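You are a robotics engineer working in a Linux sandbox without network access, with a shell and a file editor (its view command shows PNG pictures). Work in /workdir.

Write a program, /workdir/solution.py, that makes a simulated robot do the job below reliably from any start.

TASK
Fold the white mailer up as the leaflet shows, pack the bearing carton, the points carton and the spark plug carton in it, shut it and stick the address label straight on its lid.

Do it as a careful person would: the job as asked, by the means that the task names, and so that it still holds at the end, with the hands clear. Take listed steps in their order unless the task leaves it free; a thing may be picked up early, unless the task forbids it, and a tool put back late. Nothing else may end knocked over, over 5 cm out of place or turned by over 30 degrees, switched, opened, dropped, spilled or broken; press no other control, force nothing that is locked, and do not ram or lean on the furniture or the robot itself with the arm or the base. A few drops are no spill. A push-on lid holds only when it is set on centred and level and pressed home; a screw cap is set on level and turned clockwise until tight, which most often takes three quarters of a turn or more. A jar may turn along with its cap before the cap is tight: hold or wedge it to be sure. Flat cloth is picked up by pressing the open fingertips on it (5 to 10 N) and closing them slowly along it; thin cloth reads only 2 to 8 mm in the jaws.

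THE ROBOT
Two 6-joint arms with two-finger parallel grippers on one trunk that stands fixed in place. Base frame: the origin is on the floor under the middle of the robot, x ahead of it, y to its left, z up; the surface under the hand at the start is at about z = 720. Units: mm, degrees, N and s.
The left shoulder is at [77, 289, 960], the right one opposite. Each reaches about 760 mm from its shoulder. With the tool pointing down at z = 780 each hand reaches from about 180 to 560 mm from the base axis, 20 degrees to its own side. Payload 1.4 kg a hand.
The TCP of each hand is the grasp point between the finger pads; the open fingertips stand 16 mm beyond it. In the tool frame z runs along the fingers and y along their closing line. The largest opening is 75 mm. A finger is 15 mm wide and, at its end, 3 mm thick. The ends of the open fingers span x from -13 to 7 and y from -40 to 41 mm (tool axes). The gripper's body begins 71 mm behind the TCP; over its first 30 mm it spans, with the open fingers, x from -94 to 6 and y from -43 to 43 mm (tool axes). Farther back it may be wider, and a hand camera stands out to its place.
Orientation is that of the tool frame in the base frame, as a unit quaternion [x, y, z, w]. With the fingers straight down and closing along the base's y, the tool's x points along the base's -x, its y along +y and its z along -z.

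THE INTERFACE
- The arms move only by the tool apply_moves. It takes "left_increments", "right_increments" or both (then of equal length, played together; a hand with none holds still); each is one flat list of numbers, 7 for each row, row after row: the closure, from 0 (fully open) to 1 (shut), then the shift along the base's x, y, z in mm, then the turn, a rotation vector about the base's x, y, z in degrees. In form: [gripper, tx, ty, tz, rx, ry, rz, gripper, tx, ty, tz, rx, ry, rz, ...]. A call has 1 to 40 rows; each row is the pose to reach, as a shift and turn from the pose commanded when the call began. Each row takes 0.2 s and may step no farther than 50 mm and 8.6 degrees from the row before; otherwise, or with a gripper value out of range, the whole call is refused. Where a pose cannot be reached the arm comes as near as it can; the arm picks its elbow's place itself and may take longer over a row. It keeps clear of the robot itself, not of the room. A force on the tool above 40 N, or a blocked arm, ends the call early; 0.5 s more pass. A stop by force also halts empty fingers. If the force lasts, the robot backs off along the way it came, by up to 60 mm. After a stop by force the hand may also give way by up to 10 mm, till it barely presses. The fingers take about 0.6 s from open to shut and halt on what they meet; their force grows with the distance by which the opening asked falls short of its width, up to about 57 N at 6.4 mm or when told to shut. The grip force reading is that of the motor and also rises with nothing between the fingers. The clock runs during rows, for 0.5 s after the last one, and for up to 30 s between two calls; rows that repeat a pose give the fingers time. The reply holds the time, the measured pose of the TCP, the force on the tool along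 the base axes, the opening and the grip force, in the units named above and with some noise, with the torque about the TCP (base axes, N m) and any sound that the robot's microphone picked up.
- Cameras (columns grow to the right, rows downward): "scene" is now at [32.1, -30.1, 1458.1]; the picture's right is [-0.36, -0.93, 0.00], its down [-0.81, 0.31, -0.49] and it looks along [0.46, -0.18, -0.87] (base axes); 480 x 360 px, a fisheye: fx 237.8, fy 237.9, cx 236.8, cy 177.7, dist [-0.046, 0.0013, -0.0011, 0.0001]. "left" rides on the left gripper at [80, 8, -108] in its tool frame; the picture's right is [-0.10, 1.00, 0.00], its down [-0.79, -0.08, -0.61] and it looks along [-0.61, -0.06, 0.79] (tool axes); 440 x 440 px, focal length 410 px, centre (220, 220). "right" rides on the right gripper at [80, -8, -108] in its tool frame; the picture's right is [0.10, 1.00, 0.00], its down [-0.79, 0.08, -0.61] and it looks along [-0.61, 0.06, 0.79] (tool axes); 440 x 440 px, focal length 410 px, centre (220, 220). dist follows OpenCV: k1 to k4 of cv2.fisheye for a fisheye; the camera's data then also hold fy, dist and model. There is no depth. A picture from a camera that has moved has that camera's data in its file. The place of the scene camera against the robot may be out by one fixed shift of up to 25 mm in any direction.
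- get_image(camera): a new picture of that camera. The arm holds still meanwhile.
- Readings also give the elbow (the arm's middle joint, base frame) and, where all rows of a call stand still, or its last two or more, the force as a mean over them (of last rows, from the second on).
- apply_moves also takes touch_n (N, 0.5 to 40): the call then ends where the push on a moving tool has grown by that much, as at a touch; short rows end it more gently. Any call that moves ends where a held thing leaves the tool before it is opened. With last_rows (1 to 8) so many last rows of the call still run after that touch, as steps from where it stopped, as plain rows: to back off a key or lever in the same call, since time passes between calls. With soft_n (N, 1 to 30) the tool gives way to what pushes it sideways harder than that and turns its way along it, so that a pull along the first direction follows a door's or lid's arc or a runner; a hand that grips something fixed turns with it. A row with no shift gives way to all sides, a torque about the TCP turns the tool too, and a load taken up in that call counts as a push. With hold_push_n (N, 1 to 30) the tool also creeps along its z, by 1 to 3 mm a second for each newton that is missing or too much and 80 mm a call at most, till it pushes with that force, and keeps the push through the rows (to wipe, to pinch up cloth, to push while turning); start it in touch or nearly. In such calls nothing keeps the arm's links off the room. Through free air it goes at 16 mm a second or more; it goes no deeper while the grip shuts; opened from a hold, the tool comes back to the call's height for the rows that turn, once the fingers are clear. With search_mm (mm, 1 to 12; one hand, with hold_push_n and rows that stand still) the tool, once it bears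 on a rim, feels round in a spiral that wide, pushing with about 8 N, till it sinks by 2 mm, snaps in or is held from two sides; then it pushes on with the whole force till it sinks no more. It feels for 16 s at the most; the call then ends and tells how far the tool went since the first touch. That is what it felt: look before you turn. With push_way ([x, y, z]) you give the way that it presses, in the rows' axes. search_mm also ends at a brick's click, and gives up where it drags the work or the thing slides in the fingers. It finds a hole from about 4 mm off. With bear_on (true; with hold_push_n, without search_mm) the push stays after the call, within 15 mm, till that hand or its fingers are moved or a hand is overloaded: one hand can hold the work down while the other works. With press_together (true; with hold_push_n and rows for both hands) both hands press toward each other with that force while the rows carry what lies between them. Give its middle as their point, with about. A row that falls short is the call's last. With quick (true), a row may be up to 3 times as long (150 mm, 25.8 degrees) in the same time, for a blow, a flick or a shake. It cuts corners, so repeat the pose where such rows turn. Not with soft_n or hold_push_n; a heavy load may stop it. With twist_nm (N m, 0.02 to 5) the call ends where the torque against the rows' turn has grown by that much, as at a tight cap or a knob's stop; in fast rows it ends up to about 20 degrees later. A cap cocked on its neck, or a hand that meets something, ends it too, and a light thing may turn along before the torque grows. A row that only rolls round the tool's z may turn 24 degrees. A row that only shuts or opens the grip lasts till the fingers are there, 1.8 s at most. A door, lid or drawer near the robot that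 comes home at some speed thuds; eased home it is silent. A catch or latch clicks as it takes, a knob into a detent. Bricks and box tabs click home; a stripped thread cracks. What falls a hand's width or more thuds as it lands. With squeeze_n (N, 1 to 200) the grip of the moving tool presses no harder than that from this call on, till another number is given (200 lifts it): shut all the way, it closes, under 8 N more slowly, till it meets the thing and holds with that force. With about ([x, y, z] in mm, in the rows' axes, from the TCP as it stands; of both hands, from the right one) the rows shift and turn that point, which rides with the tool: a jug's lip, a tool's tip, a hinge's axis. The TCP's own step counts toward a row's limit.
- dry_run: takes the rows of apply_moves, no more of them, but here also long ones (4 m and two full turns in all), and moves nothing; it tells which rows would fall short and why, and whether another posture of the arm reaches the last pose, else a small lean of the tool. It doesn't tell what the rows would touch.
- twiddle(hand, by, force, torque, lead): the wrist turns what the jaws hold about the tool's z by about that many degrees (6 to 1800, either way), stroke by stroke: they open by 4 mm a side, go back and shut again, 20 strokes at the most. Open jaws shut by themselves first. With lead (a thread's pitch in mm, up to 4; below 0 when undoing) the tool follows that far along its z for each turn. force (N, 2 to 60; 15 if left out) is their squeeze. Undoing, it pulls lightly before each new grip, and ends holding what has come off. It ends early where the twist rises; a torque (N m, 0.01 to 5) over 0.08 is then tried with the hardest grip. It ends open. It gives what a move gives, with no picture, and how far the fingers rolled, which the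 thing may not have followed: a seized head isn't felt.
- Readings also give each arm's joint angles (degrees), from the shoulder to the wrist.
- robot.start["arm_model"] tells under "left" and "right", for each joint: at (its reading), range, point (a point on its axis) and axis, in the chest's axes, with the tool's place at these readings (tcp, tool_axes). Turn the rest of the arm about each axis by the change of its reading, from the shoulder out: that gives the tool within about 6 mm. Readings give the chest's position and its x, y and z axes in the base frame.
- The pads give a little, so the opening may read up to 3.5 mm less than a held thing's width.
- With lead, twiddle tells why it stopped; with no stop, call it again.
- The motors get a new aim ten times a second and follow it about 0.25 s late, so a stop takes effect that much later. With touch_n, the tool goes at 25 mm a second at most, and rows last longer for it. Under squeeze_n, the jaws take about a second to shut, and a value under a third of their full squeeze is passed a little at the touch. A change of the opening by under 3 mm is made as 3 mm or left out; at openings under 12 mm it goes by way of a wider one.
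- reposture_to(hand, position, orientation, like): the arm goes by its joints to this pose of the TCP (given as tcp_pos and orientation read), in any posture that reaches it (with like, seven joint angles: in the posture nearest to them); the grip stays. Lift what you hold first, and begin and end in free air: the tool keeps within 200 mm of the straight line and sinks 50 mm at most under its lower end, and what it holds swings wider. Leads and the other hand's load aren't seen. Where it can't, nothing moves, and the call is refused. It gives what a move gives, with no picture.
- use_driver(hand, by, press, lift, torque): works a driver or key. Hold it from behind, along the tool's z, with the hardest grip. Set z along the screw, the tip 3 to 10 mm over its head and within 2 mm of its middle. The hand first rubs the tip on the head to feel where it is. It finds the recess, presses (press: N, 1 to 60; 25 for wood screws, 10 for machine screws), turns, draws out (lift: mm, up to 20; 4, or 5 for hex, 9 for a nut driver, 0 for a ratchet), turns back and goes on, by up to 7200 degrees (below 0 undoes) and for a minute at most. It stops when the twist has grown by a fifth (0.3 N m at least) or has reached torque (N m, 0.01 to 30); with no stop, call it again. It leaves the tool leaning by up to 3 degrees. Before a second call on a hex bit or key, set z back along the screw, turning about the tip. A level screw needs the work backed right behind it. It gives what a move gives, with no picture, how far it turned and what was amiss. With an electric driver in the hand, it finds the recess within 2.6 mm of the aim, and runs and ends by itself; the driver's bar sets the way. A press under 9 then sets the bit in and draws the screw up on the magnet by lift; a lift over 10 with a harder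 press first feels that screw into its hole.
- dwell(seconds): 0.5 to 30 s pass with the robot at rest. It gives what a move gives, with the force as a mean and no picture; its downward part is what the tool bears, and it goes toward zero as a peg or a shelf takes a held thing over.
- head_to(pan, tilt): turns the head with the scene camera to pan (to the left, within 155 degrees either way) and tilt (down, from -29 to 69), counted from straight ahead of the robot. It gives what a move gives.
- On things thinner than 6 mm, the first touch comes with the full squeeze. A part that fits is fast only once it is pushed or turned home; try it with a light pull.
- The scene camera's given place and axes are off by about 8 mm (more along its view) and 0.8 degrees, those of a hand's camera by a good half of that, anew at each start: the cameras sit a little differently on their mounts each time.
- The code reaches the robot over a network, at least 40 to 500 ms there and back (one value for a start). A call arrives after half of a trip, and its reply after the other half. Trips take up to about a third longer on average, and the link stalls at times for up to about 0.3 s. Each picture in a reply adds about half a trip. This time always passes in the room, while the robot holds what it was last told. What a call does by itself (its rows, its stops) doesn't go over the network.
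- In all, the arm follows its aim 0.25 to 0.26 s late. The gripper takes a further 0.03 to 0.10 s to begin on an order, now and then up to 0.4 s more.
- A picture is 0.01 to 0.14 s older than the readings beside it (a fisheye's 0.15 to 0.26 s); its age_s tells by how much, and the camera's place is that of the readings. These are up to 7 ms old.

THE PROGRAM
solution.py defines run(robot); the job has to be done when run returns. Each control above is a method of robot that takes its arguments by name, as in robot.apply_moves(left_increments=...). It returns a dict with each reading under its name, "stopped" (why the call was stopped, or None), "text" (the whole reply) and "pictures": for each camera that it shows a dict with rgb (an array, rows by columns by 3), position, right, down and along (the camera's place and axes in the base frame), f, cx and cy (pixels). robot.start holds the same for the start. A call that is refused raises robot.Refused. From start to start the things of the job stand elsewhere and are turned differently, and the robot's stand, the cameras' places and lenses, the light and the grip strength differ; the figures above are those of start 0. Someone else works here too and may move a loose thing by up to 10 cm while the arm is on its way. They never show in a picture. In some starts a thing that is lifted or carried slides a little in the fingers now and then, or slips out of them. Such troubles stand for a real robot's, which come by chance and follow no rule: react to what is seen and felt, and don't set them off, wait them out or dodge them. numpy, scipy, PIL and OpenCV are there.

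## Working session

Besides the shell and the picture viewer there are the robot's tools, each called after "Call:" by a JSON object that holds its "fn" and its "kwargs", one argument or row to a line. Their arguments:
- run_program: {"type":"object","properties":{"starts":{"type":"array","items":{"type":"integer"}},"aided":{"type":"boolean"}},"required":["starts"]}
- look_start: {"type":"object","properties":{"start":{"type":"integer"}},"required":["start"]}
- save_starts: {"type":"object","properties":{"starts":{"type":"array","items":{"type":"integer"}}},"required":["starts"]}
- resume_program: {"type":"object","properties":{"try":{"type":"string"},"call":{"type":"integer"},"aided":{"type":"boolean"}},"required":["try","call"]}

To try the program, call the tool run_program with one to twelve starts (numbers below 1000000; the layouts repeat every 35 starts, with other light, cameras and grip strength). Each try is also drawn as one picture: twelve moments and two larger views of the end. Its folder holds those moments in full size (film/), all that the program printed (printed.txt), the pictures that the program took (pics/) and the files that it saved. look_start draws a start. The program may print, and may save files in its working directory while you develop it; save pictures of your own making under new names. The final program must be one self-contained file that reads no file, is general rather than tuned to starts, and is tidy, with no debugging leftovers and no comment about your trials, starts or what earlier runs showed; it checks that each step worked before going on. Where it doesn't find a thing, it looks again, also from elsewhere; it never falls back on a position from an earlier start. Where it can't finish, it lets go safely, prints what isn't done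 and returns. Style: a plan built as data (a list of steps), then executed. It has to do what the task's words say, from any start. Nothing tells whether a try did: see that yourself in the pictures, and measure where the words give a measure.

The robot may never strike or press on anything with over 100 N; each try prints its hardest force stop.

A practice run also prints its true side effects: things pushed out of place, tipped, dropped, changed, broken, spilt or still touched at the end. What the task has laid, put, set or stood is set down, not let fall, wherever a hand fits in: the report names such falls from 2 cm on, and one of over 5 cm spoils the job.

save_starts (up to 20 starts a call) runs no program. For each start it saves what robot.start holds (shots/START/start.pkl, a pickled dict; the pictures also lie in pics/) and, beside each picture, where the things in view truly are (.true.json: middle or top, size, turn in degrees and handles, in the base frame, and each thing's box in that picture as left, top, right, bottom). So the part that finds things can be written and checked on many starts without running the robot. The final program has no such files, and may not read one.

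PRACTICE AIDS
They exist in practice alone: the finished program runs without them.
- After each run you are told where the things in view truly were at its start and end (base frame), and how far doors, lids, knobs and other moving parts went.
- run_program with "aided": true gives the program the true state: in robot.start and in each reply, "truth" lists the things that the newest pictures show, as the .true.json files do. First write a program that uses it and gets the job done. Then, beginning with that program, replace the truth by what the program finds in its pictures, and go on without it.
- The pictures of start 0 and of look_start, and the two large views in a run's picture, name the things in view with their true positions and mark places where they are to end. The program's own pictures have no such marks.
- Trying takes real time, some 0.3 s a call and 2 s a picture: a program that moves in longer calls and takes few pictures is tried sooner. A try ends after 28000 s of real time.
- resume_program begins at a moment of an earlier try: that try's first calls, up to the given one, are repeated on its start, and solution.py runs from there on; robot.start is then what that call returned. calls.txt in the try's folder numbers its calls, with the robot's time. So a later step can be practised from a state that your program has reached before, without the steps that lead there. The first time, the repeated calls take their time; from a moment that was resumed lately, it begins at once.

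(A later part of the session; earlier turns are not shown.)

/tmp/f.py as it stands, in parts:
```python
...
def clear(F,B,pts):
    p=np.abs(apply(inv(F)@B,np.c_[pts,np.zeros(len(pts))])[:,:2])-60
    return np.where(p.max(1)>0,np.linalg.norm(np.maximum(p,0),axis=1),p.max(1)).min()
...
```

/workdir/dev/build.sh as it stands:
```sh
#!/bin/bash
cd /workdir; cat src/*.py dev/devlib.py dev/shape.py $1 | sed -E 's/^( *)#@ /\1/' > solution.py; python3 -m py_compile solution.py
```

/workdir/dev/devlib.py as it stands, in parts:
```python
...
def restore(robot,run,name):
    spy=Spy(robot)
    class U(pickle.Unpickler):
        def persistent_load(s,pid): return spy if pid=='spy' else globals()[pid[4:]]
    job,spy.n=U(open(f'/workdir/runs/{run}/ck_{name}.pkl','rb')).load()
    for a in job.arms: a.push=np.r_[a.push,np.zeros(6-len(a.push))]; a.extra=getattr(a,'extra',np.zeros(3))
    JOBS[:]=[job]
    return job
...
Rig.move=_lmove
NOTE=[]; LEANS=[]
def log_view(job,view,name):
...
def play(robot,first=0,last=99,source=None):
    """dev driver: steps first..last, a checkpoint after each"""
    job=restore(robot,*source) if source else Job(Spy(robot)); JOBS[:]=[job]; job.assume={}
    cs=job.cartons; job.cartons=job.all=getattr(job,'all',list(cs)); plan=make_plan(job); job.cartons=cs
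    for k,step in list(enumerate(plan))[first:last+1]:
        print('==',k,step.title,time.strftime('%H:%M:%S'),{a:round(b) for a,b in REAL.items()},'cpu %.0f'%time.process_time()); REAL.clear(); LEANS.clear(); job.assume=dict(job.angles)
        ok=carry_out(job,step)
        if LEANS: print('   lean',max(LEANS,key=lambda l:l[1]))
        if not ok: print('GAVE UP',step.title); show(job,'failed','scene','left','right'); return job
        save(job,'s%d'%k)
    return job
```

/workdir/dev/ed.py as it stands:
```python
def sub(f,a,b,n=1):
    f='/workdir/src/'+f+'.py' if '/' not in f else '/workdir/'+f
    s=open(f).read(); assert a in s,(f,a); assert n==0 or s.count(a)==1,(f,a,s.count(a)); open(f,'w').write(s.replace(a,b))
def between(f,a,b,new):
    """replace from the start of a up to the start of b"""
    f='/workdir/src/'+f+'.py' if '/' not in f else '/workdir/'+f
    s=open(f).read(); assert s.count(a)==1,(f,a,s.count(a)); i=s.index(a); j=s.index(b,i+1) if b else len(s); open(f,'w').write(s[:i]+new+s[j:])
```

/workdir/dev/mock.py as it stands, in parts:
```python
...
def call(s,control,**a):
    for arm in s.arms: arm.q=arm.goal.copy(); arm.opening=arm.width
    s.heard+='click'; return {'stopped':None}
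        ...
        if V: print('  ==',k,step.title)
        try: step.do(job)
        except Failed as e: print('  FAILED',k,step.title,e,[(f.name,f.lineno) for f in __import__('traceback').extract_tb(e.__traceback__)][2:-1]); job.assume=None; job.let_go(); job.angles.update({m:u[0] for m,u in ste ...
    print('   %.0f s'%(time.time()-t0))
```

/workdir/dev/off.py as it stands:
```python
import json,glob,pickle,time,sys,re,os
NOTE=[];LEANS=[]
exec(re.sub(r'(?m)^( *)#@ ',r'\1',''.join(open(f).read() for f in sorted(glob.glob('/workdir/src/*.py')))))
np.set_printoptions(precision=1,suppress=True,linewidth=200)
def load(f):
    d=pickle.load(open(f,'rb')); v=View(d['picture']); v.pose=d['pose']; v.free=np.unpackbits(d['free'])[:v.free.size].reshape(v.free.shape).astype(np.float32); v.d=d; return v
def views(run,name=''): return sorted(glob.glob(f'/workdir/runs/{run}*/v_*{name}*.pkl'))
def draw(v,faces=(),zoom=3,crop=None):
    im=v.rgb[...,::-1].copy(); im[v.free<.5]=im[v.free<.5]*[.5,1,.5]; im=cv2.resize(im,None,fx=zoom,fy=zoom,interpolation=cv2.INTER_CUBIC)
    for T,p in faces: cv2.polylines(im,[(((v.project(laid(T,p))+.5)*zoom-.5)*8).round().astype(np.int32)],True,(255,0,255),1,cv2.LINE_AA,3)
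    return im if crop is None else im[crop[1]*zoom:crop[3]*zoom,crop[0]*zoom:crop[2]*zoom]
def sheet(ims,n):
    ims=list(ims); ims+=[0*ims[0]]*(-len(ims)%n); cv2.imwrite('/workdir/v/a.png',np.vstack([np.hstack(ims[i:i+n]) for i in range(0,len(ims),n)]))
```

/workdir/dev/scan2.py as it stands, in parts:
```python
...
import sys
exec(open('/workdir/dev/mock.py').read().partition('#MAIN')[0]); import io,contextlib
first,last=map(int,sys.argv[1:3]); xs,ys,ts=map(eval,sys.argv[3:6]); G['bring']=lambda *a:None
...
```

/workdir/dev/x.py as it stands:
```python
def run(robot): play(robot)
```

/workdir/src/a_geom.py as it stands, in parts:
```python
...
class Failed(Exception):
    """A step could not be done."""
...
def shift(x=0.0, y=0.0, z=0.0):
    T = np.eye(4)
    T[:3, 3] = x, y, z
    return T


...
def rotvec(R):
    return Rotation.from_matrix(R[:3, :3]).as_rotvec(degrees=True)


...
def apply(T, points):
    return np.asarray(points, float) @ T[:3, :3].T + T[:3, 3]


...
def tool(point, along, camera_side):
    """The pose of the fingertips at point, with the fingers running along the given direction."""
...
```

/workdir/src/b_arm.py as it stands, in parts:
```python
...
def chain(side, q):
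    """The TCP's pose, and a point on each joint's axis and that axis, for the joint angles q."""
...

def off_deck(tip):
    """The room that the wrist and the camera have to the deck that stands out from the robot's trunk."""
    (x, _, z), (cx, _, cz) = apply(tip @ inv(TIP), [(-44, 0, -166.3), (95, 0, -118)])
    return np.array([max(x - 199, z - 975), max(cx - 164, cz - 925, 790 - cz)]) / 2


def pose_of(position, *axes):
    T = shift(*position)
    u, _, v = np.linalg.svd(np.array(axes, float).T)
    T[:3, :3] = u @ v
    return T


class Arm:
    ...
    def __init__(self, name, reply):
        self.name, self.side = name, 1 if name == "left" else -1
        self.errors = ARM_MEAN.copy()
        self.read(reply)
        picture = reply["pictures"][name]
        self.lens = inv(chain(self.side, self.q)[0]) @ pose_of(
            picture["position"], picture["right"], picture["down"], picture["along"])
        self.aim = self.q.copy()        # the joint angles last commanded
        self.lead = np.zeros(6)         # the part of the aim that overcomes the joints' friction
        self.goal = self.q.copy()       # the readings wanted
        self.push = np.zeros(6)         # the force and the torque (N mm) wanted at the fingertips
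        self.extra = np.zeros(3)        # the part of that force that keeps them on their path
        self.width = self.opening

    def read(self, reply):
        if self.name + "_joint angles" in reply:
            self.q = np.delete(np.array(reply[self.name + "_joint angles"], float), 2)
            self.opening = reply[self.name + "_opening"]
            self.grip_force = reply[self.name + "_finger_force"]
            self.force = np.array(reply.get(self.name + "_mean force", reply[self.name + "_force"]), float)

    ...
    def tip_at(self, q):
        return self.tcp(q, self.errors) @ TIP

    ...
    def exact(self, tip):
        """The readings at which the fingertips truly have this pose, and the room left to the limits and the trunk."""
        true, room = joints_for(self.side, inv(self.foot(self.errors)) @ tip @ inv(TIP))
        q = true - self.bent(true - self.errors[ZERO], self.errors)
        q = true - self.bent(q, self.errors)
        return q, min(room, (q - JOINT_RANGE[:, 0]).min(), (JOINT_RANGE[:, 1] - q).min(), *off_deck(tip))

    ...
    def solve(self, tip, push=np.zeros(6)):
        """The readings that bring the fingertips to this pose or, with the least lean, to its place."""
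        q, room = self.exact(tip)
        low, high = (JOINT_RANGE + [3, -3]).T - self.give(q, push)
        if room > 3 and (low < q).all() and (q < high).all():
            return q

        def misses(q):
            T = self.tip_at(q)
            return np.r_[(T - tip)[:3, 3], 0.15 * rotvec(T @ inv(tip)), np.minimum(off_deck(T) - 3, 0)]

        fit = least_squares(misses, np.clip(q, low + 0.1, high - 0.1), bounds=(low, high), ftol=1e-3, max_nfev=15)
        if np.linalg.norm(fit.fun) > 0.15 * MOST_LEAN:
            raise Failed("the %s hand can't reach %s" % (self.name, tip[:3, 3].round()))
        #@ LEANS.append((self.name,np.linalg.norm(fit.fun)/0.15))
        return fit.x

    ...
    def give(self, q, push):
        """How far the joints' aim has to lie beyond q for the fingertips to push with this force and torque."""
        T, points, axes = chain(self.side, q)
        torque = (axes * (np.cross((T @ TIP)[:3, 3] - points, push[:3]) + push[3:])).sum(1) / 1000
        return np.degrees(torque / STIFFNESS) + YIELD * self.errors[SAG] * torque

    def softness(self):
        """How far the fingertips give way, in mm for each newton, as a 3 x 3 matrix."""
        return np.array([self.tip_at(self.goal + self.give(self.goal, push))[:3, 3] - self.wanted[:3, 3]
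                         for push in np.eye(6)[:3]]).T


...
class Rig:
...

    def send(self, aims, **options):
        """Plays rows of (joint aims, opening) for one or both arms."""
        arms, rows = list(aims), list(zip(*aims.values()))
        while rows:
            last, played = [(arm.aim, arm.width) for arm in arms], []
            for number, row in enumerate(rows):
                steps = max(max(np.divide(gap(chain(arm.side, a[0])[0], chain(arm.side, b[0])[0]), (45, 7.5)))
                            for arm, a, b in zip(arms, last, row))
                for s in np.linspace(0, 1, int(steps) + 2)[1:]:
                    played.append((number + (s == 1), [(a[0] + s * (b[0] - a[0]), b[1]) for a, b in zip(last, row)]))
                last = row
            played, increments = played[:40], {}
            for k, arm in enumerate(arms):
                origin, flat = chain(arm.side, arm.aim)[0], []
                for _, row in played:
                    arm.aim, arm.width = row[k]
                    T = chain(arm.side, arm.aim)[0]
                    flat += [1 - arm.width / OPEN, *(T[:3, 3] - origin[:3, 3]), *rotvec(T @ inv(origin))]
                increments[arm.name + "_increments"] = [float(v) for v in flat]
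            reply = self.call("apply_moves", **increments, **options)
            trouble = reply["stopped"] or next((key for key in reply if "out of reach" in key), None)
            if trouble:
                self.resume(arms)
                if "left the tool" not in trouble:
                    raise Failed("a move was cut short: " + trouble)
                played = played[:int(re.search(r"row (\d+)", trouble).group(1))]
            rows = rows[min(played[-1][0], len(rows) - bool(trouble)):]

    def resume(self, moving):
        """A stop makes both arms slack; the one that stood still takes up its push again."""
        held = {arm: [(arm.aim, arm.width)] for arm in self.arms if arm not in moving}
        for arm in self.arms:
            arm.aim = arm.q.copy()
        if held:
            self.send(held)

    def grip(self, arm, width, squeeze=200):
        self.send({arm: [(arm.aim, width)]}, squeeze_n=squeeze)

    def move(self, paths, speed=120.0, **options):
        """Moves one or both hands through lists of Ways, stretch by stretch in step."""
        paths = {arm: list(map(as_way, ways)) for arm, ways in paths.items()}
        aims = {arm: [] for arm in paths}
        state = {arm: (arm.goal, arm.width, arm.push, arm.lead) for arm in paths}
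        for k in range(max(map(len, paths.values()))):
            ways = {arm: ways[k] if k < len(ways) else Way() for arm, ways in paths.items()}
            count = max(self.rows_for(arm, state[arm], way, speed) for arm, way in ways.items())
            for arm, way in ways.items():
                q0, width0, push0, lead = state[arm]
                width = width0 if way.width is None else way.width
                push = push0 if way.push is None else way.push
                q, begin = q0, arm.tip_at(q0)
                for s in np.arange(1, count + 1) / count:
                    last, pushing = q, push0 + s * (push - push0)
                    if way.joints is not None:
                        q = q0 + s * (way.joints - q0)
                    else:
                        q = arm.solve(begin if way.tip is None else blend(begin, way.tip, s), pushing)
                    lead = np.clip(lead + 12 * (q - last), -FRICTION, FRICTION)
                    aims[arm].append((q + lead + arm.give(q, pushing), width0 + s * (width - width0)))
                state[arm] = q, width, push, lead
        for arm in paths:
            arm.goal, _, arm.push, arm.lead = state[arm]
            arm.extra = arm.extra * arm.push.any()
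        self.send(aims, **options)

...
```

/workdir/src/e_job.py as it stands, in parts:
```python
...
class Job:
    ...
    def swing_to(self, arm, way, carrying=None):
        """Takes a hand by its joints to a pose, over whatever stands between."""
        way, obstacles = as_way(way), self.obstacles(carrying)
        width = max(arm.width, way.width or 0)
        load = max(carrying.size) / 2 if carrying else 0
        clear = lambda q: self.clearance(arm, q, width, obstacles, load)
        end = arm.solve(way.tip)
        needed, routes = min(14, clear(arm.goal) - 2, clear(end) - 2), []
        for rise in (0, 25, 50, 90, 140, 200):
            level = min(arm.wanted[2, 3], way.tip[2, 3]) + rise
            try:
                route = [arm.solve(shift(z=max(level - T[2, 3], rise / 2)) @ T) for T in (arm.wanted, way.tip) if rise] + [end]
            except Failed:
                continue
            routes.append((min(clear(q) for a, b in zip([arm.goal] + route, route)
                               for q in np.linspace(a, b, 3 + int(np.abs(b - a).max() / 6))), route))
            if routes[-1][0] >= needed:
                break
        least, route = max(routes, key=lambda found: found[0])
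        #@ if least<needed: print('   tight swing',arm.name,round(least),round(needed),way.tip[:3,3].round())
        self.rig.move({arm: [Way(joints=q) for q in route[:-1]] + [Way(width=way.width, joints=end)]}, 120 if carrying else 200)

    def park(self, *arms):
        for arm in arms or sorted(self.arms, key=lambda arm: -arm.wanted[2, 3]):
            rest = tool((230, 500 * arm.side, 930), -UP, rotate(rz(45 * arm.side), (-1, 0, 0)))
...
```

Call:
{"fn": "run_program", "kwargs": {
  "starts": [18]
}}

```text
start 18: the program ran to its end; ended at 18 s after 9 calls; force stops 0; side effects: none; picture: runs/078_start18/film.png
truly, at the start (base frame, mm): white mailer middle [434.0, 31.0, 721.0], turned -88.0 degrees; bearing carton middle [612.0, 225.0, 729.0], turned 66.0 degrees; white mailer inside top [438.0, 31.0, 723.0], turned -88.0 degrees; points carton middle [446.0, -271.0, 730.0], turned -70.0 degrees; spark plug carton middle [565.0, 334.0, 732.0], turned -166.0 degrees; address label middle [598.0, -321.0, 795.0], turned -72.0 degrees; white mailer right front ear middle [347.0, -100.0, 721.0], turned to -0.0 degrees (shut 90.0, open 0.0); white mailer front wall middle [342.0, 28.0, 721.0], turned to 0.0 degrees (shut 90.0, open 0.0); white mailer right outer wall middle [438.0, -103.0, 721.0], turned to 0.0 degrees (shut 90.0, open 0.0); white mailer right wall top middle [439.0, -137.0, 721.0], turned to 0.0 degrees (shut 90.0, open 0.0); white mailer right inner wall middle [440.0, -171.0, 721.0], turned to 0.0 degrees (shut 90.0, open 0.0); white mailer left front ear middle [339.0, 155.0, 721.0], turned to -0.0 degrees (shut 90.0, open 0.0); white mailer right back ear middle [529.0, -94.0, 721.0], turned to 0.0 degrees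 (shut 90.0, open 0.0); white mailer left inner wall middle [428.0, 232.0, 721.0], turned to 0.0 degrees (shut 90.0, open 0.0); white mailer back wall middle [526.0, 33.0, 721.0], turned to -0.0 degrees (shut 90.0, open 0.0); white mailer left outer wall middle [430.0, 164.0, 721.0], turned to 0.0 degrees (shut 90.0, open 0.0)
truly, at the end (base frame, mm): white mailer middle [434.0, 31.0, 721.0], turned -88.0 degrees; bearing carton middle [612.0, 225.0, 729.0], turned 66.0 degrees; white mailer inside top [438.0, 31.0, 723.0], turned -88.0 degrees; points carton middle [446.0, -271.0, 730.0], turned -70.0 degrees; spark plug carton middle [565.0, 334.0, 732.0], turned -166.0 degrees; white mailer right front ear middle [347.0, -100.0, 721.0], turned to -0.0 degrees (shut 90.0, open 0.0); white mailer right outer wall middle [438.0, -103.0, 721.0], turned to 0.0 degrees (shut 90.0, open 0.0); white mailer right wall top middle [439.0, -137.0, 721.0], turned to 0.0 degrees (shut 90.0, open 0.0); white mailer right inner wall middle [440.0, -171.0, 721.0], turned to 0.0 degrees (shut 90.0, open 0.0); white mailer front wall middle [342.0, 28.0, 721.0], turned to 0.0 degrees (shut 90.0, open 0.0); white mailer right back ear middle [529.0, -94.0, 721.0], turned to 0.0 degrees (shut 90.0, open 0.0); white mailer back wall middle [526.0, 33.0, 721.0], turned to -0.0 degrees (shut 90.0, open 0.0); white mailer right lid wing middle [621.0, -78.0, 721.0], turned to 0.0 degrees (shut 90.0, open 0.0); white mailer left front ear middle [339.0, 155.0, 721.0], turned to -0.0 degrees (shut 90.0, open 0.0); white mailer lid middle [616.0, 36.0, 721.0], turned to -0.0 degrees (shut 90.0, open 0.0); white mailer left outer wall middle [430.0, 164.0, 721.0], turned to 0.0 degrees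 (shut 90.0, open 0.0)
truly, parts that move: white mailer right front ear turns from 90 (shut) to 0 (open) degrees: -0 at the start, -0 to -0 on the way, -0 at the end; white mailer front wall turns from 90 (shut) to 0 (open) degrees: 0 at the start, 0 to 0 on the way, 0 at the end; white mailer right outer wall turns from 90 (shut) to 0 (open) degrees: 0 at the start, 0 to 0 on the way, 0 at the end; white mailer right wall top turns from 90 (shut) to 0 (open) degrees: 0 at the start, 0 to 0 on the way, 0 at the end; white mailer right inner wall turns from 90 (shut) to 0 (open) degrees: 0 at the start, 0 to 0 on the way, 0 at the end; white mailer left front ear turns from 90 (shut) to 0 (open) degrees: -0 at the start, -0 to -0 on the way, -0 at the end; white mailer right back ear turns from 90 (shut) to 0 (open) degrees: 0 at the start, 0 to 0 on the way, 0 at the end; white mailer left inner wall turns from 90 (shut) to 0 (open) degrees: 0 at the start, 0 to 0 on the way, 0 at the end
a [360.4, -82.8, 997.9] None []
a [353.9, -84.1, 787.0] None []
a2 [357.0, -81.6, 786.2] None []
in [170.6, -87.7, 778.9] None [('right hand out of reach, approached as far as the arm can', "row 10 (row 10: the arm would meet the robot's body; short by 15.0 mm and 0.0 degrees)")]
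in2 [171.2, -86.6, 778.6] None []
out [435.8, -79.8, 786.3] None []
out2 [431.6, -82.8, 786.1] None []
in [384.6, -90.3, 771.5] None []
in2 [388.7, -87.8, 772.1] None []
```

```bash
cd /workdir && tail -8 runs/075_start0/moves.txt; sed -n '196,204p' runs/075_start0/calls.txt | cut -c1-300; tail -4 runs/075_start0/log.txt | cut -c1-200; grep -rh "would meet" runs/*/printed.txt | sed -E 's/.*row [0-9]+: //; s/; short.*//' | sort | uniq -c
```

```text
178 l want[448. 132.  33.] miss[ 1.  2. -1.] push[0. 0. 0.] w24 g8
179 l want[448. 132.  18.] miss[-0.  4. -1.] push[0. 0. 0.] w24 g7
188 l want[448. 132.   8.] miss[0. 1. 7.] push[0. 0. 0.] w24 g8
190 l want[448. 132.  61.] miss[ 1. -3. -1.] push[0. 0. 0.] w48 g0
191 l want[556. 272. 210.] miss[-0. -1.  0.] push[0. 0. 0.] w48 g0
194 l want[110. 150.  48.] miss[ 0.  4. -1.] push[0. 0. 0.] w0 g41
195 r want[-130.  -10.   48.] miss[ 1.  6. -2.] push[0. 0. 0.] w0 g43
196 l want[110. 150.   9.] miss[ 7. 10. -4.] push[0. 0. 0.] w0 g41 r want[-130.  -10.    9.] miss[-1. 10. -4.] push[0. 0. 0.] w0 g44
196 350.2 s apply_moves
197 351.5 s dwell
198 352.7 s apply_moves
199 353.9 s dwell
200 354.9 s apply_moves
201 356.4 s apply_moves
202 357.6 s dwell
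203 357.9 s get_image
204 358.2 s get_image
1 46.59645016345873 35.468802475615085 117.95870080327518 12.996605383963722 101.93585468589772 42.46680599957913 46.8 34.5 119.1 15.9 101.2 41.9 -2.19 1.8 3.51 0.02 0.06 -0.02
-1 13.724336802386286 38.025422256235096 109.3637184898852 14.286362991335597 94.8870645065061 11.520680039744155 13.9 39.0 109.8 14.0 95.3 11.8 -0.24 0.08 -0.9 -0.01 -0.05 -0.04
1 46.8 35.2 118.4 12.6 101.4 42.0 46.8 35.2 118.4 12.6 101.4 42.0 -0.01 -0.73 10.74 -0.01 0.01 -0.02
-1 14.0 39.8 110.1 13.1 95.2 11.8 14.0 39.8 110.1 13.0 95.2 11.8 0.0 -0.03 8.43 0.0 0.06 0.0
      3 the arm would meet the other arm
      5 the arm would meet the robot's body
```

View /workdir/runs/075_start0/s_203_failed_scene.png

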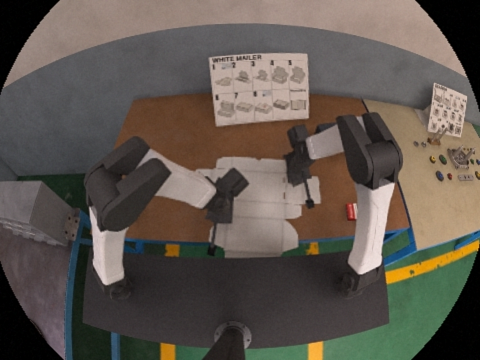

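```bash
cd /workdir && cat > dev/t1.py <<'E'
exec(open('/workdir/dev/off.py').read())
st=pickle.load(open('/workdir/shots/0/start.pkl','rb'))
a=Arm('left',st)
q=np.array([46.8,34.5,119.1,15.9,101.2,41.9])
for f in (0,2,4,5.5,7):
    g=a.give(q,np.r_[0,0,-f,0,0,0]); T=chain(1,q+g)[0]
    print(f,g,T[:3,3],apply(T,[(-44, 0, -166.3), (95, 0, -118)]).ravel(),off_deck(T@TIP))
T=shift(171,-86,786)@tool((0,0,0),-UP,(-1,0,0)); print(apply(T,[(-44, 0, -166.3), (95, 0, -118)]).ravel(),off_deck(T@TIP))
E
python3 dev/t1.py; grep -l "robot's body" runs/*/printed.txt; ls dev
```

```text
0 [0. 0. 0. 0. 0. 0.] [298.2  51.4 740.1] [296.6  48.  912.  175.6  57.6 828.9] [48.8  5.8]
2 [ 0.   0.5  0.3  0.2 -0.1  0. ] [294.7  54.8 736.4] [295.3  49.4 908.3 173.2  59.9 826.8] [48.1  4.6]
4 [ 0.   1.   0.6  0.4 -0.2  0. ] [291.2  58.2 732.8] [293.9  50.9 904.7 170.8  62.3 824.8] [47.4  3.4]
5.5 [ 0.   1.4  0.8  0.5 -0.2  0. ] [288.5  60.8 730.2] [292.8  52.1 901.9 169.   64.1 823.3] [46.9  2.5]
7 [ 0.   1.7  1.   0.6 -0.3  0. ] [285.8  63.4 727.6] [291.8  53.2 899.2 167.2  65.9 821.9] [46.4  1.6]
[215.  -86.  952.3  76.  -86.  904. ] [  8.  -10.5]
runs/010_start18/printed.txt
runs/011_start18/printed.txt
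runs/075_start0/printed.txt
runs/078_start18/printed.txt
back1.py
back2_ears.py
build.sh
cam.py
devlib.py
ed.py
fit0.py
full.py
full1.py
holdscan.py
kfit.py
kin.py
lab1.py
label0.py
lay.py
lidscan.py
m.sh
mock.py
off.py
pack0.py
plans.py
region.py
scan.py
scan2.py
shape.py
sheet.py
side1.py
t1.py
times.py
why.py
x.py
x0.py
x1.py
x2.py
x3.py
```

```bash
cd /workdir && sed -n '50,100p' runs/075_start14/printed.txt | cut -c1-200; grep -n "CHECKPOINT s[67]" runs/074_start20/printed.txt runs/075_start14/printed.txt; awk '$1>=412 && $1<=436' runs/075_start14/moves.txt; grep prised runs/074_start20/printed.txt; grep -h prised runs/0[4-6]*/printed.txt | tail -8 | cut -c1-160
```

```text
[305] at [415. 174.] -67.9 share 1.00 err [ 6.4 -2.9  0.1]
[320] prised l [-192.9   -2.4   26.7] F[-0.4 -3.7 22.9] w60 g7 fW=0 LinW=38 Llidwing=0 LWtop=6  [408,179,722] -68
[326] at [414. 176.] -68.2 share 1.00 err [ 6.4 -2.9 -0.2] Lin=20/18
CHECKPOINT s4 call 326
== 5 lift the front wall's edge 07:59:27 {'apply_moves': 44, 'dwell': 18, 'get_image': 2} cpu 46
[329] at [414. 176.] -68.2 share 1.00 err [ 6.3 -2.9 -0.2]
[332] at [415. 176.] -68.2 share 0.99 err [ 6.6 -3.1 -0.2]
[347] prised l [-50.5 -88.1  18.7] F[-1.6 -1.3 27.6] w62 g11 fW=27 LinW=18 LWtop=0 RWtop=-1  [407,178,721] -68
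[353] at [414. 173.] -68.0 share 1.00 err [ 7.1 -2.5  0. ] f=10/10
CHECKPOINT s5 call 353
== 6 fold the front wall up 08:00:35 {'apply_moves': 45, 'dwell': 20, 'get_image': 2} cpu 48
[367] at [414. 174.] -68.0 share 0.99 err [ 7. -2.  0.]
[395] front l [-35.3  -1.9  29.6] F[ 0.9 -5.   9.2] w23 g1 fW=157  [407,176,721] -68
[403] at [414. 173.] -68.0 share 0.99 err [ 6.8 -2.9 -0. ] f=100 LfE=-40/-39 RfE=-41/-39
   lean ('right', np.float64(12.804983237758087))
CHECKPOINT s6 call 403
== 7 lift the left wing's edge 08:02:47 {'apply_moves': 94, 'dwell': 32, 'get_image': 2} cpu 51
[406] at [414. 173.] -68.0 share 0.99 err [ 6.8 -3.  -0. ]
[421] prised l [-101.7  189.6    9.9] F[ 1.1  0.7 10.3] w0 g5 fW=94 LinW=18 Llidwing=7 LWtop=0  [407,181,722] -67
[427] at [412. 172.] -68.6 share 0.99 err [ 6.5 -2.7 -0.6] Lwing=6/7
CHECKPOINT s7 call 427
== 8 fold the back wall up 08:03:44 {'apply_moves': 38, 'dwell': 16, 'get_image': 1} cpu 52
[440] at [413. 173.] -68.7 share 0.98 err [ 6.5 -2.3 -0.7]
[450] under l [-125.6  186.5   12.9] F[-1.5 -0.1  1.8] w30 g0 bW=0 fW=94 Llidwing=10 lid=0  [406,175,721] -68
[468] pinch l [-90.7 123.2 109.1] F[ 0.9 -0.3 -0.1] w3 g32 bW=59 fW=94 Llidwing=21 lid=5  [407,175,721] -69
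[483] 138 l [-90.9 -31.5  77.6] F[0.2 0.4 6.2] w2 g32 fW=94 Llidwing=-12 lid=6  [406,175,721] -69
   [490] STOP stopped in row 6 (right hand): the arm was blocked; the commanded pose is now the measured one
Trouble as I tried to fold the back wall up: a move was cut short: stopped in row 6 (right hand): the arm was blocked; the commanded pose is now the measured one.
   lean ('right', np.float64(17.278053530987492))
GAVE UP fold the back wall up
[494] failed l [-91.2 -29.8  76.5] F[-2.5 -1.1  2.7] w2 r [45.3 30.3 28.9] F[0.6 0.8 1.6] w0 | bW=143 fW=94 LbE=-19 LfE=-39 LinW=18 Llidwing=-10 LoutW=0 lid=-1 RbE=-19 Rlidwing=0 RoutW=0 | [406, 174, 
runs/074_start20/printed.txt:68:CHECKPOINT s6 call 400
runs/074_start20/printed.txt:73:CHECKPOINT s7 call 424
runs/075_start14/printed.txt:65:CHECKPOINT s6 call 403
runs/075_start14/printed.txt:70:CHECKPOINT s7 call 427
416 l want[-119.  186.    4.] miss[1. 7. 5.] push[ -0.    2.7 -14.5] w67 g0
417 l want[-115.  186.    4.] miss[-1.  6.  4.] push[ -0.    2.7 -14.5] w58 g9
419 l want[-107.  186.   21.] miss[ 1.  6. -4.] push[ -0.    2.8 -15. ] w24 g0
422 l want[-108.  186.   21.] miss[  6.   3. -13.] push[ 0.   1.5 -8. ] w0 g5
424 l want[-118.  186.   71.] miss[-2.  1. -4.] push[0. 0. 0.] w67 g0
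425 l want[-325.   41.  190.] miss[-1.  1. -2.] push[0. 0. 0.] w67 g0
428 r want[ -5. -20. 100.] miss[-0. -4. -2.] push[0. 0. 0.] w74 g0
429 r want[-5.  6. 14.] miss[ 4. -7. -6.] push[0. 0. 0.] w74 g0
[296] prised r [194.7  -1.5  23.5] F[ 0.5 -2.  18.8] w54 g11 fW=0 RinW=41 RWtop=0  [401,115,722] -77
[318] prised l [-192.7   -2.1   24. ] F[-0.3 -2.3 19.7] w55 g12 fW=0 LinW=40 Llidwing=0 LWtop=0  [400,117,722] -77
[345] prised l [-48.1 -85.3  17.1] F[-0.6 -1.5 25.1] w62 g9 fW=27 LinW=17 LWtop=0 RWtop=0  [400,115,721] -77
[418] prised l [-100.3  186.9    9.2] F[ 1.8  0.4 10.8] w0 g4 LinW=17 Llidwing=6 LWtop=0  [399,122,722] -76
CHECKPOINT prised call 126
[141] prised l [-47.4 -84.8  18.7] F[-1.8 -1.  26.3] w65 g9 fW=29 LinW=19 RinW=19 RWtop=0  [432,33,721] -88
[200] prised l [-110.4  190.6   24.8] F[-1.6 -4.1 15.8] w47 g12 LinW=19 Llidwing=35 LWtop=0 RinW=19 RWtop=0  [436,37,722] -88
[99] prised r [189.1  -3.5  25.6] F[ 0.6 -1.2 17.6] w54 g12 fW=0 LinW=0 RinW=48 RWtop=0  [434,30,722] -88
[104] side prised r [197.9  -1.3  72.7] F[-1.3  1.5 -0.6] w75 g0 LinW=0 LWtop=0 RinW=25  [434,31,722] -88
[122] prised l [-189.9   -0.1   29.2] F[-1.2 -2.9 20.2] w55 g8 fW=0 LinW=47 Llidwing=0 LWtop=0  [434,35,722] -89
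[127] side prised l [-197.2   -3.    70.3] F[ 1.3  1.5 -0.6] w75 g0 LinW=24 LWtop=0  [434,34,722] -88
CHECKPOINT prised call 128
```

```bash
cd /workdir && grep -n -A32 "^def prise(" old/src_a/*fold*.py | cut -c1-200; grep -n "prise(job" old/src_a/*.py; grep -l "Llidwing=35" runs/*/printed.txt; ls runs/075_start14/film
```

```text
6:def prise(job, arm, panel, reach, along, lean, camera, angle, squeeze, press):
7-    """Lifts a panel's edge off the table: one finger stands behind its crease, the other closes on its edge."""
8-    hinge, behind = crease(panel, {}), 9
9-    span = min(reach + behind + 10, OPEN + 4)
10-
11-    def pose(a, span=None, height=0):
12-        chord = np.array([reach * cos(a) + behind, reach * sin(a) - CARD])
13-        return (hinge @ shift(-behind, along, CARD / 2 + height + 5 * abs(sin(lean)))
14-                @ ry(-np.degrees(np.arctan2(chord[1], chord[0])))
15-                @ tool(((span or np.linalg.norm(chord)) / 2, 0, 0), (0, sin(lean), -cos(lean)), (0, camera, 0)))
16-
17-    def push(down, lift):
18-        standing = rotate(hinge, (0, (down - lift) * sin(lean / 3.5), -down))
19-        return np.r_[standing + lift * UP, np.cross(rotate(hinge, (-(reach + behind) / 2, 0, 0)), standing - lift * UP)]
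20-
21-    job.swing(arm, Way(pose(0, span, 80), span - 4))
22-    job.move(arm, pose(0, span, 8))
23-    job.rig.settle(arm)
24-    job.move(arm, pose(0, span), Way(push=push(press / 1.6, -press / 5.5)), speed=25)
25-    job.move(arm, Way(pose(0, reach + behind + 3), reach + behind - 4), speed=25, squeeze_n=squeeze)
26-    job.rig.grip(arm, 0, squeeze)
27-    job.move(arm, *[Way(pose(a), push=push(press, 3)) for a in steps(0, angle, 6)], speed=25)
28-    job.rig.wait(8)
29-    #@ brief(job,'prised',arm,'','fW','Llidwing','LinW','LWtop','RinW','RWtop')
30-    job.move(arm, Way(push=push(8, 0)), speed=50)
31-    job.rig.grip(arm, span - 4)
32-    job.move(arm, SLACK, pose(angle * 0.75, span, 12), pose(angle / 3, span, 60), speed=50)
33-
34-
35-def prise_side(job, arm):
36-    prise(job, arm, "left inner", 59.2, 0, -20, 1, 44, squeeze=11, press=22)
37-    #@ brief(job,'side prised',arm,'scene','LinW','LWtop','RinW','RWtop')
38-
old/src_a/f_fold.py:6:def prise(job, arm, panel, reach, along, lean, camera, angle, squeeze, press):
old/src_a/f_fold.py:36:    prise(job, arm, "left inner", 59.2, 0, -20, 1, 44, squeeze=11, press=22)
old/src_a/f_fold.py:80:    prise(job, arm, "front", 61, -45, 0, -1, 28, squeeze=11, press=26)
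old/src_a/f_fold.py:110:    prise(job, arm, "left wing", 52.2, -186, -38, 1, 40, squeeze=8, press=18)
runs/036_start18/printed.txt
runs/048_start18/printed.txt
00_0s.png
01_46s.png
02_128s.png
03_187s.png
04_320s.png
05_464s.png
06_580s.png
07_659s.png
08_772s.png
09_899s.png
10_1038s.png
11_1076s.png
```

```bash
cd /workdir/dev && python3 - <<'E'
from ed import *
between('b_arm','def off_deck(tip):','def pose_of','''def off_deck(side, q):
    """The room that the wrist and the camera have to the deck that stands out from the robot's trunk."""
    (x, _, z), (cx, _, cz) = apply(chain(side, q)[0], [(-44, 0, -166.3), (95, 0, -118)])
    return np.array([max(x - 205, z - 975), max(cx - 164, cz - 915, 790 - cz)]) / 2


''')
sub('b_arm','*off_deck(tip))','*off_deck(self.side, q))')
between('b_arm','        low, high = (JOINT_RANGE + [3, -3]).T - self.give(q, push)','        fit = least_squares','''        give = self.give(q, push)
        low, high = (JOINT_RANGE + [3, -3]).T - give
        on_deck = lambda q: np.minimum(off_deck(self.side, q + give) - 3, 0)
        if room > 3 and (low < q).all() and (q < high).all() and not on_deck(q).any():
            return q

        def misses(q):
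            T = self.tip_at(q)
            return np.r_[(T - tip)[:3, 3], 0.15 * rotvec(T @ inv(tip)), on_deck(q)]

''')
sub('b_arm','''        self.width = self.opening

''','''        self.width = self.opening
        self.adrift = False             # whether a row that fell short has left the aim unsure

''')
between('b_arm','            played, increments = played[:40], {}','    def resume','''            played, increments = played[:40], {}
            origins = [(arm.aim, arm.width) for arm in arms]
            for k, arm in enumerate(arms):
                origin, flat = chain(arm.side, arm.aim)[0], []
                for _, row in played:
                    arm.aim, arm.width = row[k]
                    T = chain(arm.side, arm.aim)[0]
                    flat += [1 - arm.width / OPEN, *(T[:3, 3] - origin[:3, 3]), *rotvec(T @ inv(origin))]
                increments[arm.name + "_increments"] = [float(v) for v in flat]
            reply = self.call("apply_moves", **increments, **options)
            short = {arm: reply[key] for arm in arms for key in reply if key.startswith(arm.name + " hand out of reach")}
            trouble = reply["stopped"] or next(iter(short.values()), None)
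            if reply["stopped"]:
                self.resume(arms)
                if "left the tool" not in trouble:
                    raise Failed("a move was cut short: " + trouble)
            if trouble:
                played = played[:int(re.search(r"row (\\d+)", trouble).group(1))]
            if short and not reply["stopped"]:
                self.fall_short(arms, played[-2][1] if len(played) > 1 else origins, played[-1][1], short)
            rows = rows[min(played[-1][0], len(rows) - bool(reply["stopped"])):]

    @staticmethod
    def fall_short(arms, before, row, reports):
        """A row that is out of reach ends its call, with the aim somewhere on the way to it."""
        worst = 0
        for arm, (begin, _), (arm.aim, arm.width) in zip(arms, before, row):
            pass

''')
E
grep -rh "out of reach" /workdir/runs/*/printed.txt | sed -E 's/^ *\[[0-9]+\] //' | cut -c1-260 | sort | uniq | head -30
```

```text
    raise Failed("a move was cut short: %s" % (reply["stopped"] or "out of reach"))
<run_path>.Failed: a move was cut short: out of reach
Trouble as I tried to lay the mailer ready: a move was cut short: left hand out of reach, approached as far as the arm can.
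[] ['stopped', 'text', 't', 'left_tcp_pos', 'left_orientation', 'left_force', 'left_wrist_torque', 'left_opening', 'left_finger_force', 'left_joint angles', 'left_elbow', 'left hand out of reach, approached as far as the arm can', 'right_tcp_pos', 'right_orien
in [170.6, -87.7, 778.9] None [('right hand out of reach, approached as far as the arm can', "row 10 (row 10: the arm would meet the robot's body; short by 15.0 mm and 0.0 degrees)")]
left hand out of reach, approached as far as the arm can: row 1 (row 1: the arm can't take that pose from this posture; short by 13.0 mm and 0.0 degrees)
left hand out of reach, approached as far as the arm can: row 1 (row 1: the arm can't take that pose from this posture; short by 19.0 mm and 0.0 degrees)
left hand out of reach, approached as far as the arm can: row 1 (row 1: the arm would meet the other arm; short by 17.0 mm and 2.0 degrees)
left hand out of reach, approached as far as the arm can: row 11 (row 11: the arm would meet the other arm; short by 13.0 mm and 3.0 degrees)
left hand out of reach, approached as far as the arm can: row 28 (row 28: joint 6 at its end (1 is at the shoulder); short by 8.0 mm and 2.0 degrees)
left hand out of reach, approached as far as the arm can: row 4 (row 4: the arm can't take that pose from this posture; short by 20.0 mm and 0.0 degrees)
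left hand out of reach, approached as far as the arm can: row 4 (row 4: the arm would meet the robot's body; short by 4.0 mm and 1.0 degrees)
left hand out of reach, approached as far as the arm can: row 5 (row 5: the arm would meet the other arm; short by 10.0 mm and 2.0 degrees)
left hand out of reach, approached as far as the arm can: row 5 (row 5: the arm would meet the robot's body; short by 16.0 mm and 1.0 degrees)
```

```bash
cd /workdir/dev && python3 - <<'E'
from ed import *
between('b_arm','    def send(self, aims, **options):','    def resume','''    def send(self, aims, **options):
        """Plays rows of (joint aims, opening) for one or both arms."""
        arms, rows = list(aims), list(zip(*aims.values()))
        while rows:
            played = [(0, [(arm.aim, arm.width) for arm in arms])]          # each with the count of rows done by then
            for number, row in enumerate(rows):
                last = played[-1][1]
                size = max(max(np.divide(arm.stride(a[0], b[0]), (45, 7.5))) for arm, a, b in zip(arms, last, row))
                played += [(number + (s == 1), [(a[0] + s * (b[0] - a[0]), b[1]) for a, b in zip(last, row)])
                           for s in np.linspace(0, 1, int(size) + 2)[1:]]
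            played = played[:41]
            reply = self.call("apply_moves", **options, **{
                arm.name + "_increments": arm.increments([row[k] for _, row in played[1:]]) for k, arm in enumerate(arms)})
            short = {arm: reply[key] for arm in arms for key in reply if key.startswith(arm.name + " hand out of reach")}
            ended = re.search(r"row (\\d+)", reply["stopped"] or "".join(short.values()))
            played = played[:1 + int(ended.group(1))] if ended else played
            for arm, end in zip(arms, played[-1][1]):
                arm.aim, arm.width = end
            if reply["stopped"]:
                self.resume(arms)
                if "left the tool" not in reply["stopped"]:
                    raise Failed("a move was cut short: " + reply["stopped"])
            elif short and max([arm.fall_short(played[-2][1][arms.index(arm)][0], text) for arm, text in short.items()]) > 22:
                raise Failed("a pose is out of reach: " + "; ".join(short.values()))
            rows = rows[min(played[-1][0], len(rows) - 1) if reply["stopped"] else max(played[-1][0], bool(short)):]

    def anchor(self, arm):
        """Gives a free hand its pose outright, so that its aim is sure again."""
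        T = chain(arm.side, arm.goal)[0]
        self.call("reposture_to", hand=arm.name, position=T[:3, 3].tolist(), like=np.insert(arm.goal, 2, 0).tolist(),
                  orientation=Rotation.from_matrix(T[:3, :3]).as_quat().tolist())
        arm.aim, arm.lead, arm.adrift = arm.goal, np.zeros(6), False

''')
sub('b_arm','''    def softness(self):''','''    def stride(self, begin, end):
        return gap(chain(self.side, begin)[0], chain(self.side, end)[0])

    def increments(self, rows):
        """Rows of (joint aims, opening) as apply_moves takes them."""
        origin, flat = chain(self.side, self.aim)[0], []
        for aim, width in rows:
            T = chain(self.side, aim)[0]
            flat += [1 - width / OPEN, *(T[:3, 3] - origin[:3, 3]), *rotvec(T @ inv(origin))]
        return [float(v) for v in flat]

    def fall_short(self, before, report):
        """A row that is out of reach leaves the aim on the way to it from the row before. Gives the distance left."""
        missing = np.array(re.search(r"short by ([\\d.]+) mm and ([\\d.]+)", report).groups(), float)
        share = missing @ (1, 3) / max(np.dot(self.stride(before, self.aim), (1, 3)), 1e-6)
        self.aim, self.adrift = self.aim + min(share, 1) * (before - self.aim), True
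        return missing @ (1, 3)

    def softness(self):''')
sub('b_arm','''            arm.aim = arm.q.copy()
        if held:''','''            arm.aim, arm.adrift = arm.q.copy(), False
        if held:''')
sub('b_arm','''                    lead = np.clip(lead + 12 * (q - last), -FRICTION, FRICTION)
                    aims[arm].append((q + lead + arm.give(q, pushing), width0 + s * (width - width0)))''','''                    lead, give = np.clip(lead + 12 * (q - last), -FRICTION, FRICTION), arm.give(q, pushing)
                    #@ LOADS.append((arm.name,round(np.abs(give[3:]).max(),1),round(np.abs(give[:3]).max(),1)))
                    aims[arm].append((q + lead + give, width0 + s * (width - width0)))''')
sub('e_job','''Way(width=way.width, joints=end)]}, 120 if carrying else 200)
''','''Way(width=way.width, joints=end)]}, 120 if carrying else 200)
        if arm.adrift and not carrying and clear(end) > 30:
            self.rig.anchor(arm)
''')
sub('dev/devlib.py','NOTE=[]; LEANS=[]','NOTE=[]; LEANS=[]; LOADS=[]')
sub('dev/off.py','NOTE=[];LEANS=[]','NOTE=[];LEANS=[];LOADS=[]')
sub('dev/devlib.py',"LEANS.clear(); job.assume","LEANS.clear(); LOADS.clear(); job.assume")
sub('dev/devlib.py',"        if not ok: print('GAVE UP'","        if LOADS: print('   load',max(LOADS,key=lambda l:l[1]))\n        if not ok: print('GAVE UP'")
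sub('dev/devlib.py',"a.extra=getattr(a,'extra',np.zeros(3))","a.extra=getattr(a,'extra',np.zeros(3)); a.adrift=getattr(a,'adrift',False)")
sub('dev/mock.py',"        try: step.do(job)\n","        LOADS.clear()\n        try: step.do(job); os.environ.get('L') and print('  load',k,step.title,[max([l[1:] for l in LOADS if l[0]==n],default=0) for n in ('left','right')])\n")
E
cd /workdir; dev/build.sh dev/x.py; L=1 python3 dev/mock.py 14,18 | grep -E "load|FAIL|####" | sed 's/np.float64//g'; awk '{d=0; for(i=4;i<=6;i++){e=$(i+1)-$(i+7); if(e<0)e=-e; if(e>d)d=e}; if(d>9.5) print FILENAME,$1,d}' runs/0[5-7]*/log.txt | sort -k3 -n | tail -12
```

```text
#### layout 14 [(386, 150, -70), (415, 10, -90), (395, 70, -88), (440, 0, -90)]
  load 0 find the things [0, 0]
  load 1 check the arms and cameras [0, 0]
  load 2 lay the mailer ready [((4.8), (1.6)), ((4.6), (1.9))]
  load 3 lift the right wall's edge [0, ((7.9), (6.5))]
  load 4 lift the left wall's edge [((7.4), (3.4)), ((0.0), (0.0))]
  load 5 lift the front wall's edge [((10.4), (4.9)), 0]
  load 6 fold the front wall up [((5.0), (1.2)), ((5.7), (7.7))]
  load 7 lift the left wing's edge [((8.5), (4.8)), 0]
  load 8 fold the back wall up [((9.5), (2.3)), ((6.9), (7.2))]
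  load 9 fold the left ears in [((0.0), (0.0)), ((10.0), (5.5))]
  load 10 roll the left wall over [((4.9), (1.5)), ((9.9), (5.3))]
  load 11 fold the right ears in [((9.7), (4.7)), ((0.0), (0.0))]
  load 12 roll the right wall over [((9.7), (4.7)), ((4.7), (1.5))]
  load 13 pack the bearing carton [((0.0), (0.0)), ((0.0), (0.0))]
  load 14 pack the points carton [((0.0), (0.0)), ((0.0), (0.0))]
  load 15 pack the spark plug carton [((0.0), (0.0)), ((0.0), (0.0))]
  load 16 fold the left wing in [((1.9), (1.3)), ((9.4), (3.5))]
  load 17 fold the right wing in [((9.4), (3.5)), ((1.9), (1.3))]
  load 18 fold the tuck in [((9.4), (3.5)), ((4.7), (0.7))]
  load 19 shut the lid [0, ((9.8), (2.8))]
  load 20 stick the label on [((2.8), (2.6)), ((0.0), (0.0))]
#### layout 18 [(416, 20, -90), (415, 10, -90), (395, 60, -88), (440, 0, -90)]
  load 0 find the things [0, 0]
  load 1 check the arms and cameras [0, 0]
  load 2 lay the mailer ready [((4.5), (2.6)), ((7.8), (3.1))]
  load 3 lift the right wall's edge [0, ((7.3), (5.1))]
  load 4 lift the left wall's edge [((7.8), (4.9)), ((0.0), (0.0))]
  load 5 lift the front wall's edge [((10.2), (6.5)), 0]
  load 6 fold the front wall up [((5.8), (1.3)), ((5.3), (6.4))]
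  load 7 lift the left wing's edge [((8.6), (6.0)), 0]
  load 8 fold the back wall up [((9.0), (3.6)), ((5.9), (6.1))]
  load 9 fold the left ears in [((0.0), (0.0)), ((10.0), (5.6))]
  load 10 roll the left wall over [((4.9), (1.5)), ((9.9), (5.4))]
  load 11 fold the right ears in [((9.8), (4.8)), ((0.0), (0.0))]
  load 12 roll the right wall over [((9.8), (4.7)), ((4.7), (1.5))]
  load 13 pack the bearing carton [((0.0), (0.0)), ((0.0), (0.0))]
  load 14 pack the points carton [((0.0), (0.0)), ((0.0), (0.0))]
  load 15 pack the spark plug carton [((0.0), (0.0)), ((0.0), (0.0))]
  load 16 fold the left wing in [((1.9), (1.3)), ((9.4), (3.5))]
  load 17 fold the right wing in [((9.4), (3.5)), ((1.9), (1.3))]
  load 18 fold the tuck in [((9.4), (3.5)), ((4.7), (0.7))]
  load 19 shut the lid [0, ((9.8), (2.8))]
  load 20 stick the label on [((2.8), (2.6)), ((0.0), (0.0))]
runs/060_start18/log.txt -1 10.5222
runs/060_start18/log.txt -1 10.5222
runs/060_start18/log.txt -1 10.5222
runs/060_start18/log.txt -1 10.5222
runs/062_start18/log.txt 1 12.4477
runs/066_start18/log.txt -1 12.4546
runs/066_start18/log.txt -1 12.4546
runs/066_start18/log.txt -1 12.4546
runs/075_start14/log.txt 1 12.5253
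runs/075_start14/log.txt 1 12.6253
runs/062_start18/log.txt 1 12.6477
runs/062_start18/log.txt 1 12.6477
```

```bash
cd /workdir; awk '$1>=478' runs/075_start14/moves.txt; sed -n '484,491p' runs/075_start14/calls.txt; tail -6 runs/075_start14/log.txt | awk '{for(i=1;i<=NF;i++) printf "%.1f ",$i; print ""}'; grep -h "blocked" runs/*/printed.txt | grep STOP | cut -c1-90 | sort | uniq -c | sort -rn | head; awk '$1>=476' runs/074_start20/moves.txt | head -24
```

```text
478 l want[-90.   6. 111.] miss[ 2. -5.  0.] push[-1.5  0.1 -9.6] w2 g32
479 l want[-90.  -5. 104.] miss[ 1. -4. -1.] push[-1.5  0.5 -8.9] w2 g32
480 l want[-90. -16.  96.] miss[-0. -2. -2.] push[-1.3  0.7 -8.3] w2 g32
481 l want[-90. -25.  88.] miss[-0. -1. -2.] push[-1.1  0.9 -7.6] w3 g32
482 l want[-90. -34.  78.] miss[-1.  2. -1.] push[-1.   0.9 -7. ] w3 g32
484 r want[155.  56. 124.] miss[ 1.  1. -0.] push[0. 0. 0.] w0 g41
485 r want[45. 46. 53.] miss[ 0. -6. -1.] push[0. 0. 0.] w0 g41
486 r want[45. 29. 34.] miss[ 0.  1. -2.] push[ 0.  -1.6 -4.7] w0 g41
487 l want[-90. -36.  76.] miss[-2.  6.  0.] push[-1.1  1.4 -2.1] w2 g32 r want[45. 27. 31.] miss[-1.  5.  1.] push[  0.1  -3.5 -10.1] w0 g41
488 l want[-90. -37.  73.] miss[-2.  7.  2.] push[-0.9  0.8 -0.4] w2 g31 r want[45. 24. 29.] miss[-2.  5.  2.] push[  0.3  -3.6 -10.1] w0 g41
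489 l want[-90. -39.  71.] miss[-3.  9.  4.] push[-0.5  0.2  1. ] w2 g31 r want[45. 22. 26.] miss[-2.  7.  5.] push[  0.6  -3.8 -10. ] w0 g41
484 1056.1 s apply_moves
485 1058.4 s apply_moves
486 1062.4 s apply_moves
487 1064.9 s apply_moves
488 1067.2 s apply_moves
489 1069.6 s apply_moves
490 1072.4 s apply_moves
491 1073.8 s dwell
1.0 -19.6 40.7 98.6 30.8 27.1 -44.3 -19.5 39.9 98.9 28.6 28.9 -44.6 0.1 -0.9 -0.1 0.1 0.0 -0.1 
-1.0 57.7 71.7 68.4 25.1 109.1 31.1 58.3 65.2 65.0 17.7 111.1 31.1 -1.7 -0.5 16.6 0.1 -0.0 0.1 
1.0 -18.3 26.7 168.1 -36.9 34.6 -112.9 -18.4 25.2 167.0 -40.9 28.0 -115.7 0.5 -0.1 6.2 -0.2 -0.3 -0.2 
-1.0 37.4 20.5 112.1 9.3 97.8 12.1 37.5 22.0 111.5 10.2 98.4 12.7 1.4 1.2 -0.4 -0.0 0.0 -0.0 
1.0 -19.4 24.5 164.1 -33.7 24.9 -115.6 -19.4 24.5 164.1 -33.9 24.8 -115.6 -1.9 1.9 2.7 0.0 -0.1 0.1 
-1.0 41.2 79.4 28.0 53.8 53.4 -60.4 41.2 79.4 28.0 53.7 53.4 -60.4 1.0 -0.2 1.6 0.0 0.0 -0.0 
      1    [490] STOP stopped in row 6 (right hand): the arm was blocked; the commanded pose is no
      1    [155] STOP stopped in row 12 (left hand): the arm was blocked (hand on something outsid
476 l want[-90.  31. 120.] miss[ 0. -3.  2.] push[ -0.   -0.7 -10.9] w2 g28
477 l want[-90.  18. 116.] miss[-0. -3.  2.] push[  0.   -0.5 -10.2] w2 g28
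478 l want[-90.   6. 111.] miss[ 1. -6. -1.] push[ 0.1 -0.2 -9.6] w2 g29
479 l want[-90.  -5. 104.] miss[ 0. -4. -2.] push[ 0.2  0.5 -8.9] w2 g28
480 l want[-90. -16.  96.] miss[-0. -2. -3.] push[ 0.3  0.9 -8.3] w2 g29
481 l want[-90. -25.  88.] miss[-1. -0. -3.] push[ 0.5  1.1 -7.6] w2 g29
482 l want[-90. -34.  78.] miss[-1.  4. -0.] push[ 0.7  1.1 -7. ] w2 g28
484 r want[155.  56. 124.] miss[1. 4. 0.] push[0. 0. 0.] w0 g43
485 r want[45. 46. 53.] miss[-1. -2.  6.] push[0. 0. 0.] w0 g44
486 r want[45. 29. 34.] miss[ 3. -0. -1.] push[-0.  -1.6 -4.7] w0 g44
487 l want[-90. -36.  76.] miss[-2.  4. -0.] push[ 0.5  1.4 -1.9] w2 g29 r want[45. 27. 31.] miss[2. 2. 1.] push[ -0.3  -3.2 -10.5] w0 g44
488 l want[-90. -37.  73.] miss[-2.  6.  2.] push[ 0.7  1.  -0.3] w2 g29 r want[45. 24. 29.] miss[2. 4. 3.] push[ -0.5  -3.  -10.8] w0 g44
489 l want[-90. -39.  71.] miss[-2.  7.  4.] push[1.1 0.5 0.9] w2 g28 r want[45. 23. 26.] miss[2. 5. 6.] push[ -1.   -2.9 -11.4] w0 g44
490 l want[-90. -40.  68.] miss[-1.  7.  7.] push[1.8 0.1 1.7] w2 g28 r want[45. 21. 23.] miss[2. 6. 8.] push[ -1.5  -2.8 -12.4] w0 g44
494 l want[-90. -34.  78.] miss[-0. -4. -5.] push[ 0.  -0.8 -7. ] w2 g29 r want[45. 29. 34.] miss[ 5.  1. -3.] push[0. 0. 0.] w0 g44
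495 r want[215.  46. 133.] miss[ 1.  1. -7.] push[0. 0. 0.] w0 g44
496 l want[-90.  50. 123.] miss[ 2. -2.  1.] push[-0.  -0.2 -2.2] w2 g28
498 l want[-90.  50. 123.] miss[ 2. -1.  1.] push[0. 0. 0.] w2 g28
500 l want[-160.   46.  151.] miss[ 1. -1. -2.] push[0. 0. 0.] w27 g0
501 l want[-375.   15.  190.] miss[ 2.  1. -2.] push[0. 0. 0.] w27 g0
502 r want[ 349. -141.  190.] miss[-1. -2.  1.] push[0. 0. 0.] w0 g43
```

```bash
cd /workdir; python3 - <<'E'
import cv2,numpy as np,glob
fs=sorted(glob.glob('runs/075_start14/s_49*'))
ims=[cv2.resize(cv2.imread(f),(640,480) if 'scene' in f else (480,480)) for f in fs]; print(fs)
cv2.imwrite('v/a.png',np.hstack(ims))
E
```

```text
['runs/075_start14/s_492_failed_scene.png', 'runs/075_start14/s_493_failed_left.png', 'runs/075_start14/s_494_failed_right.png']
```

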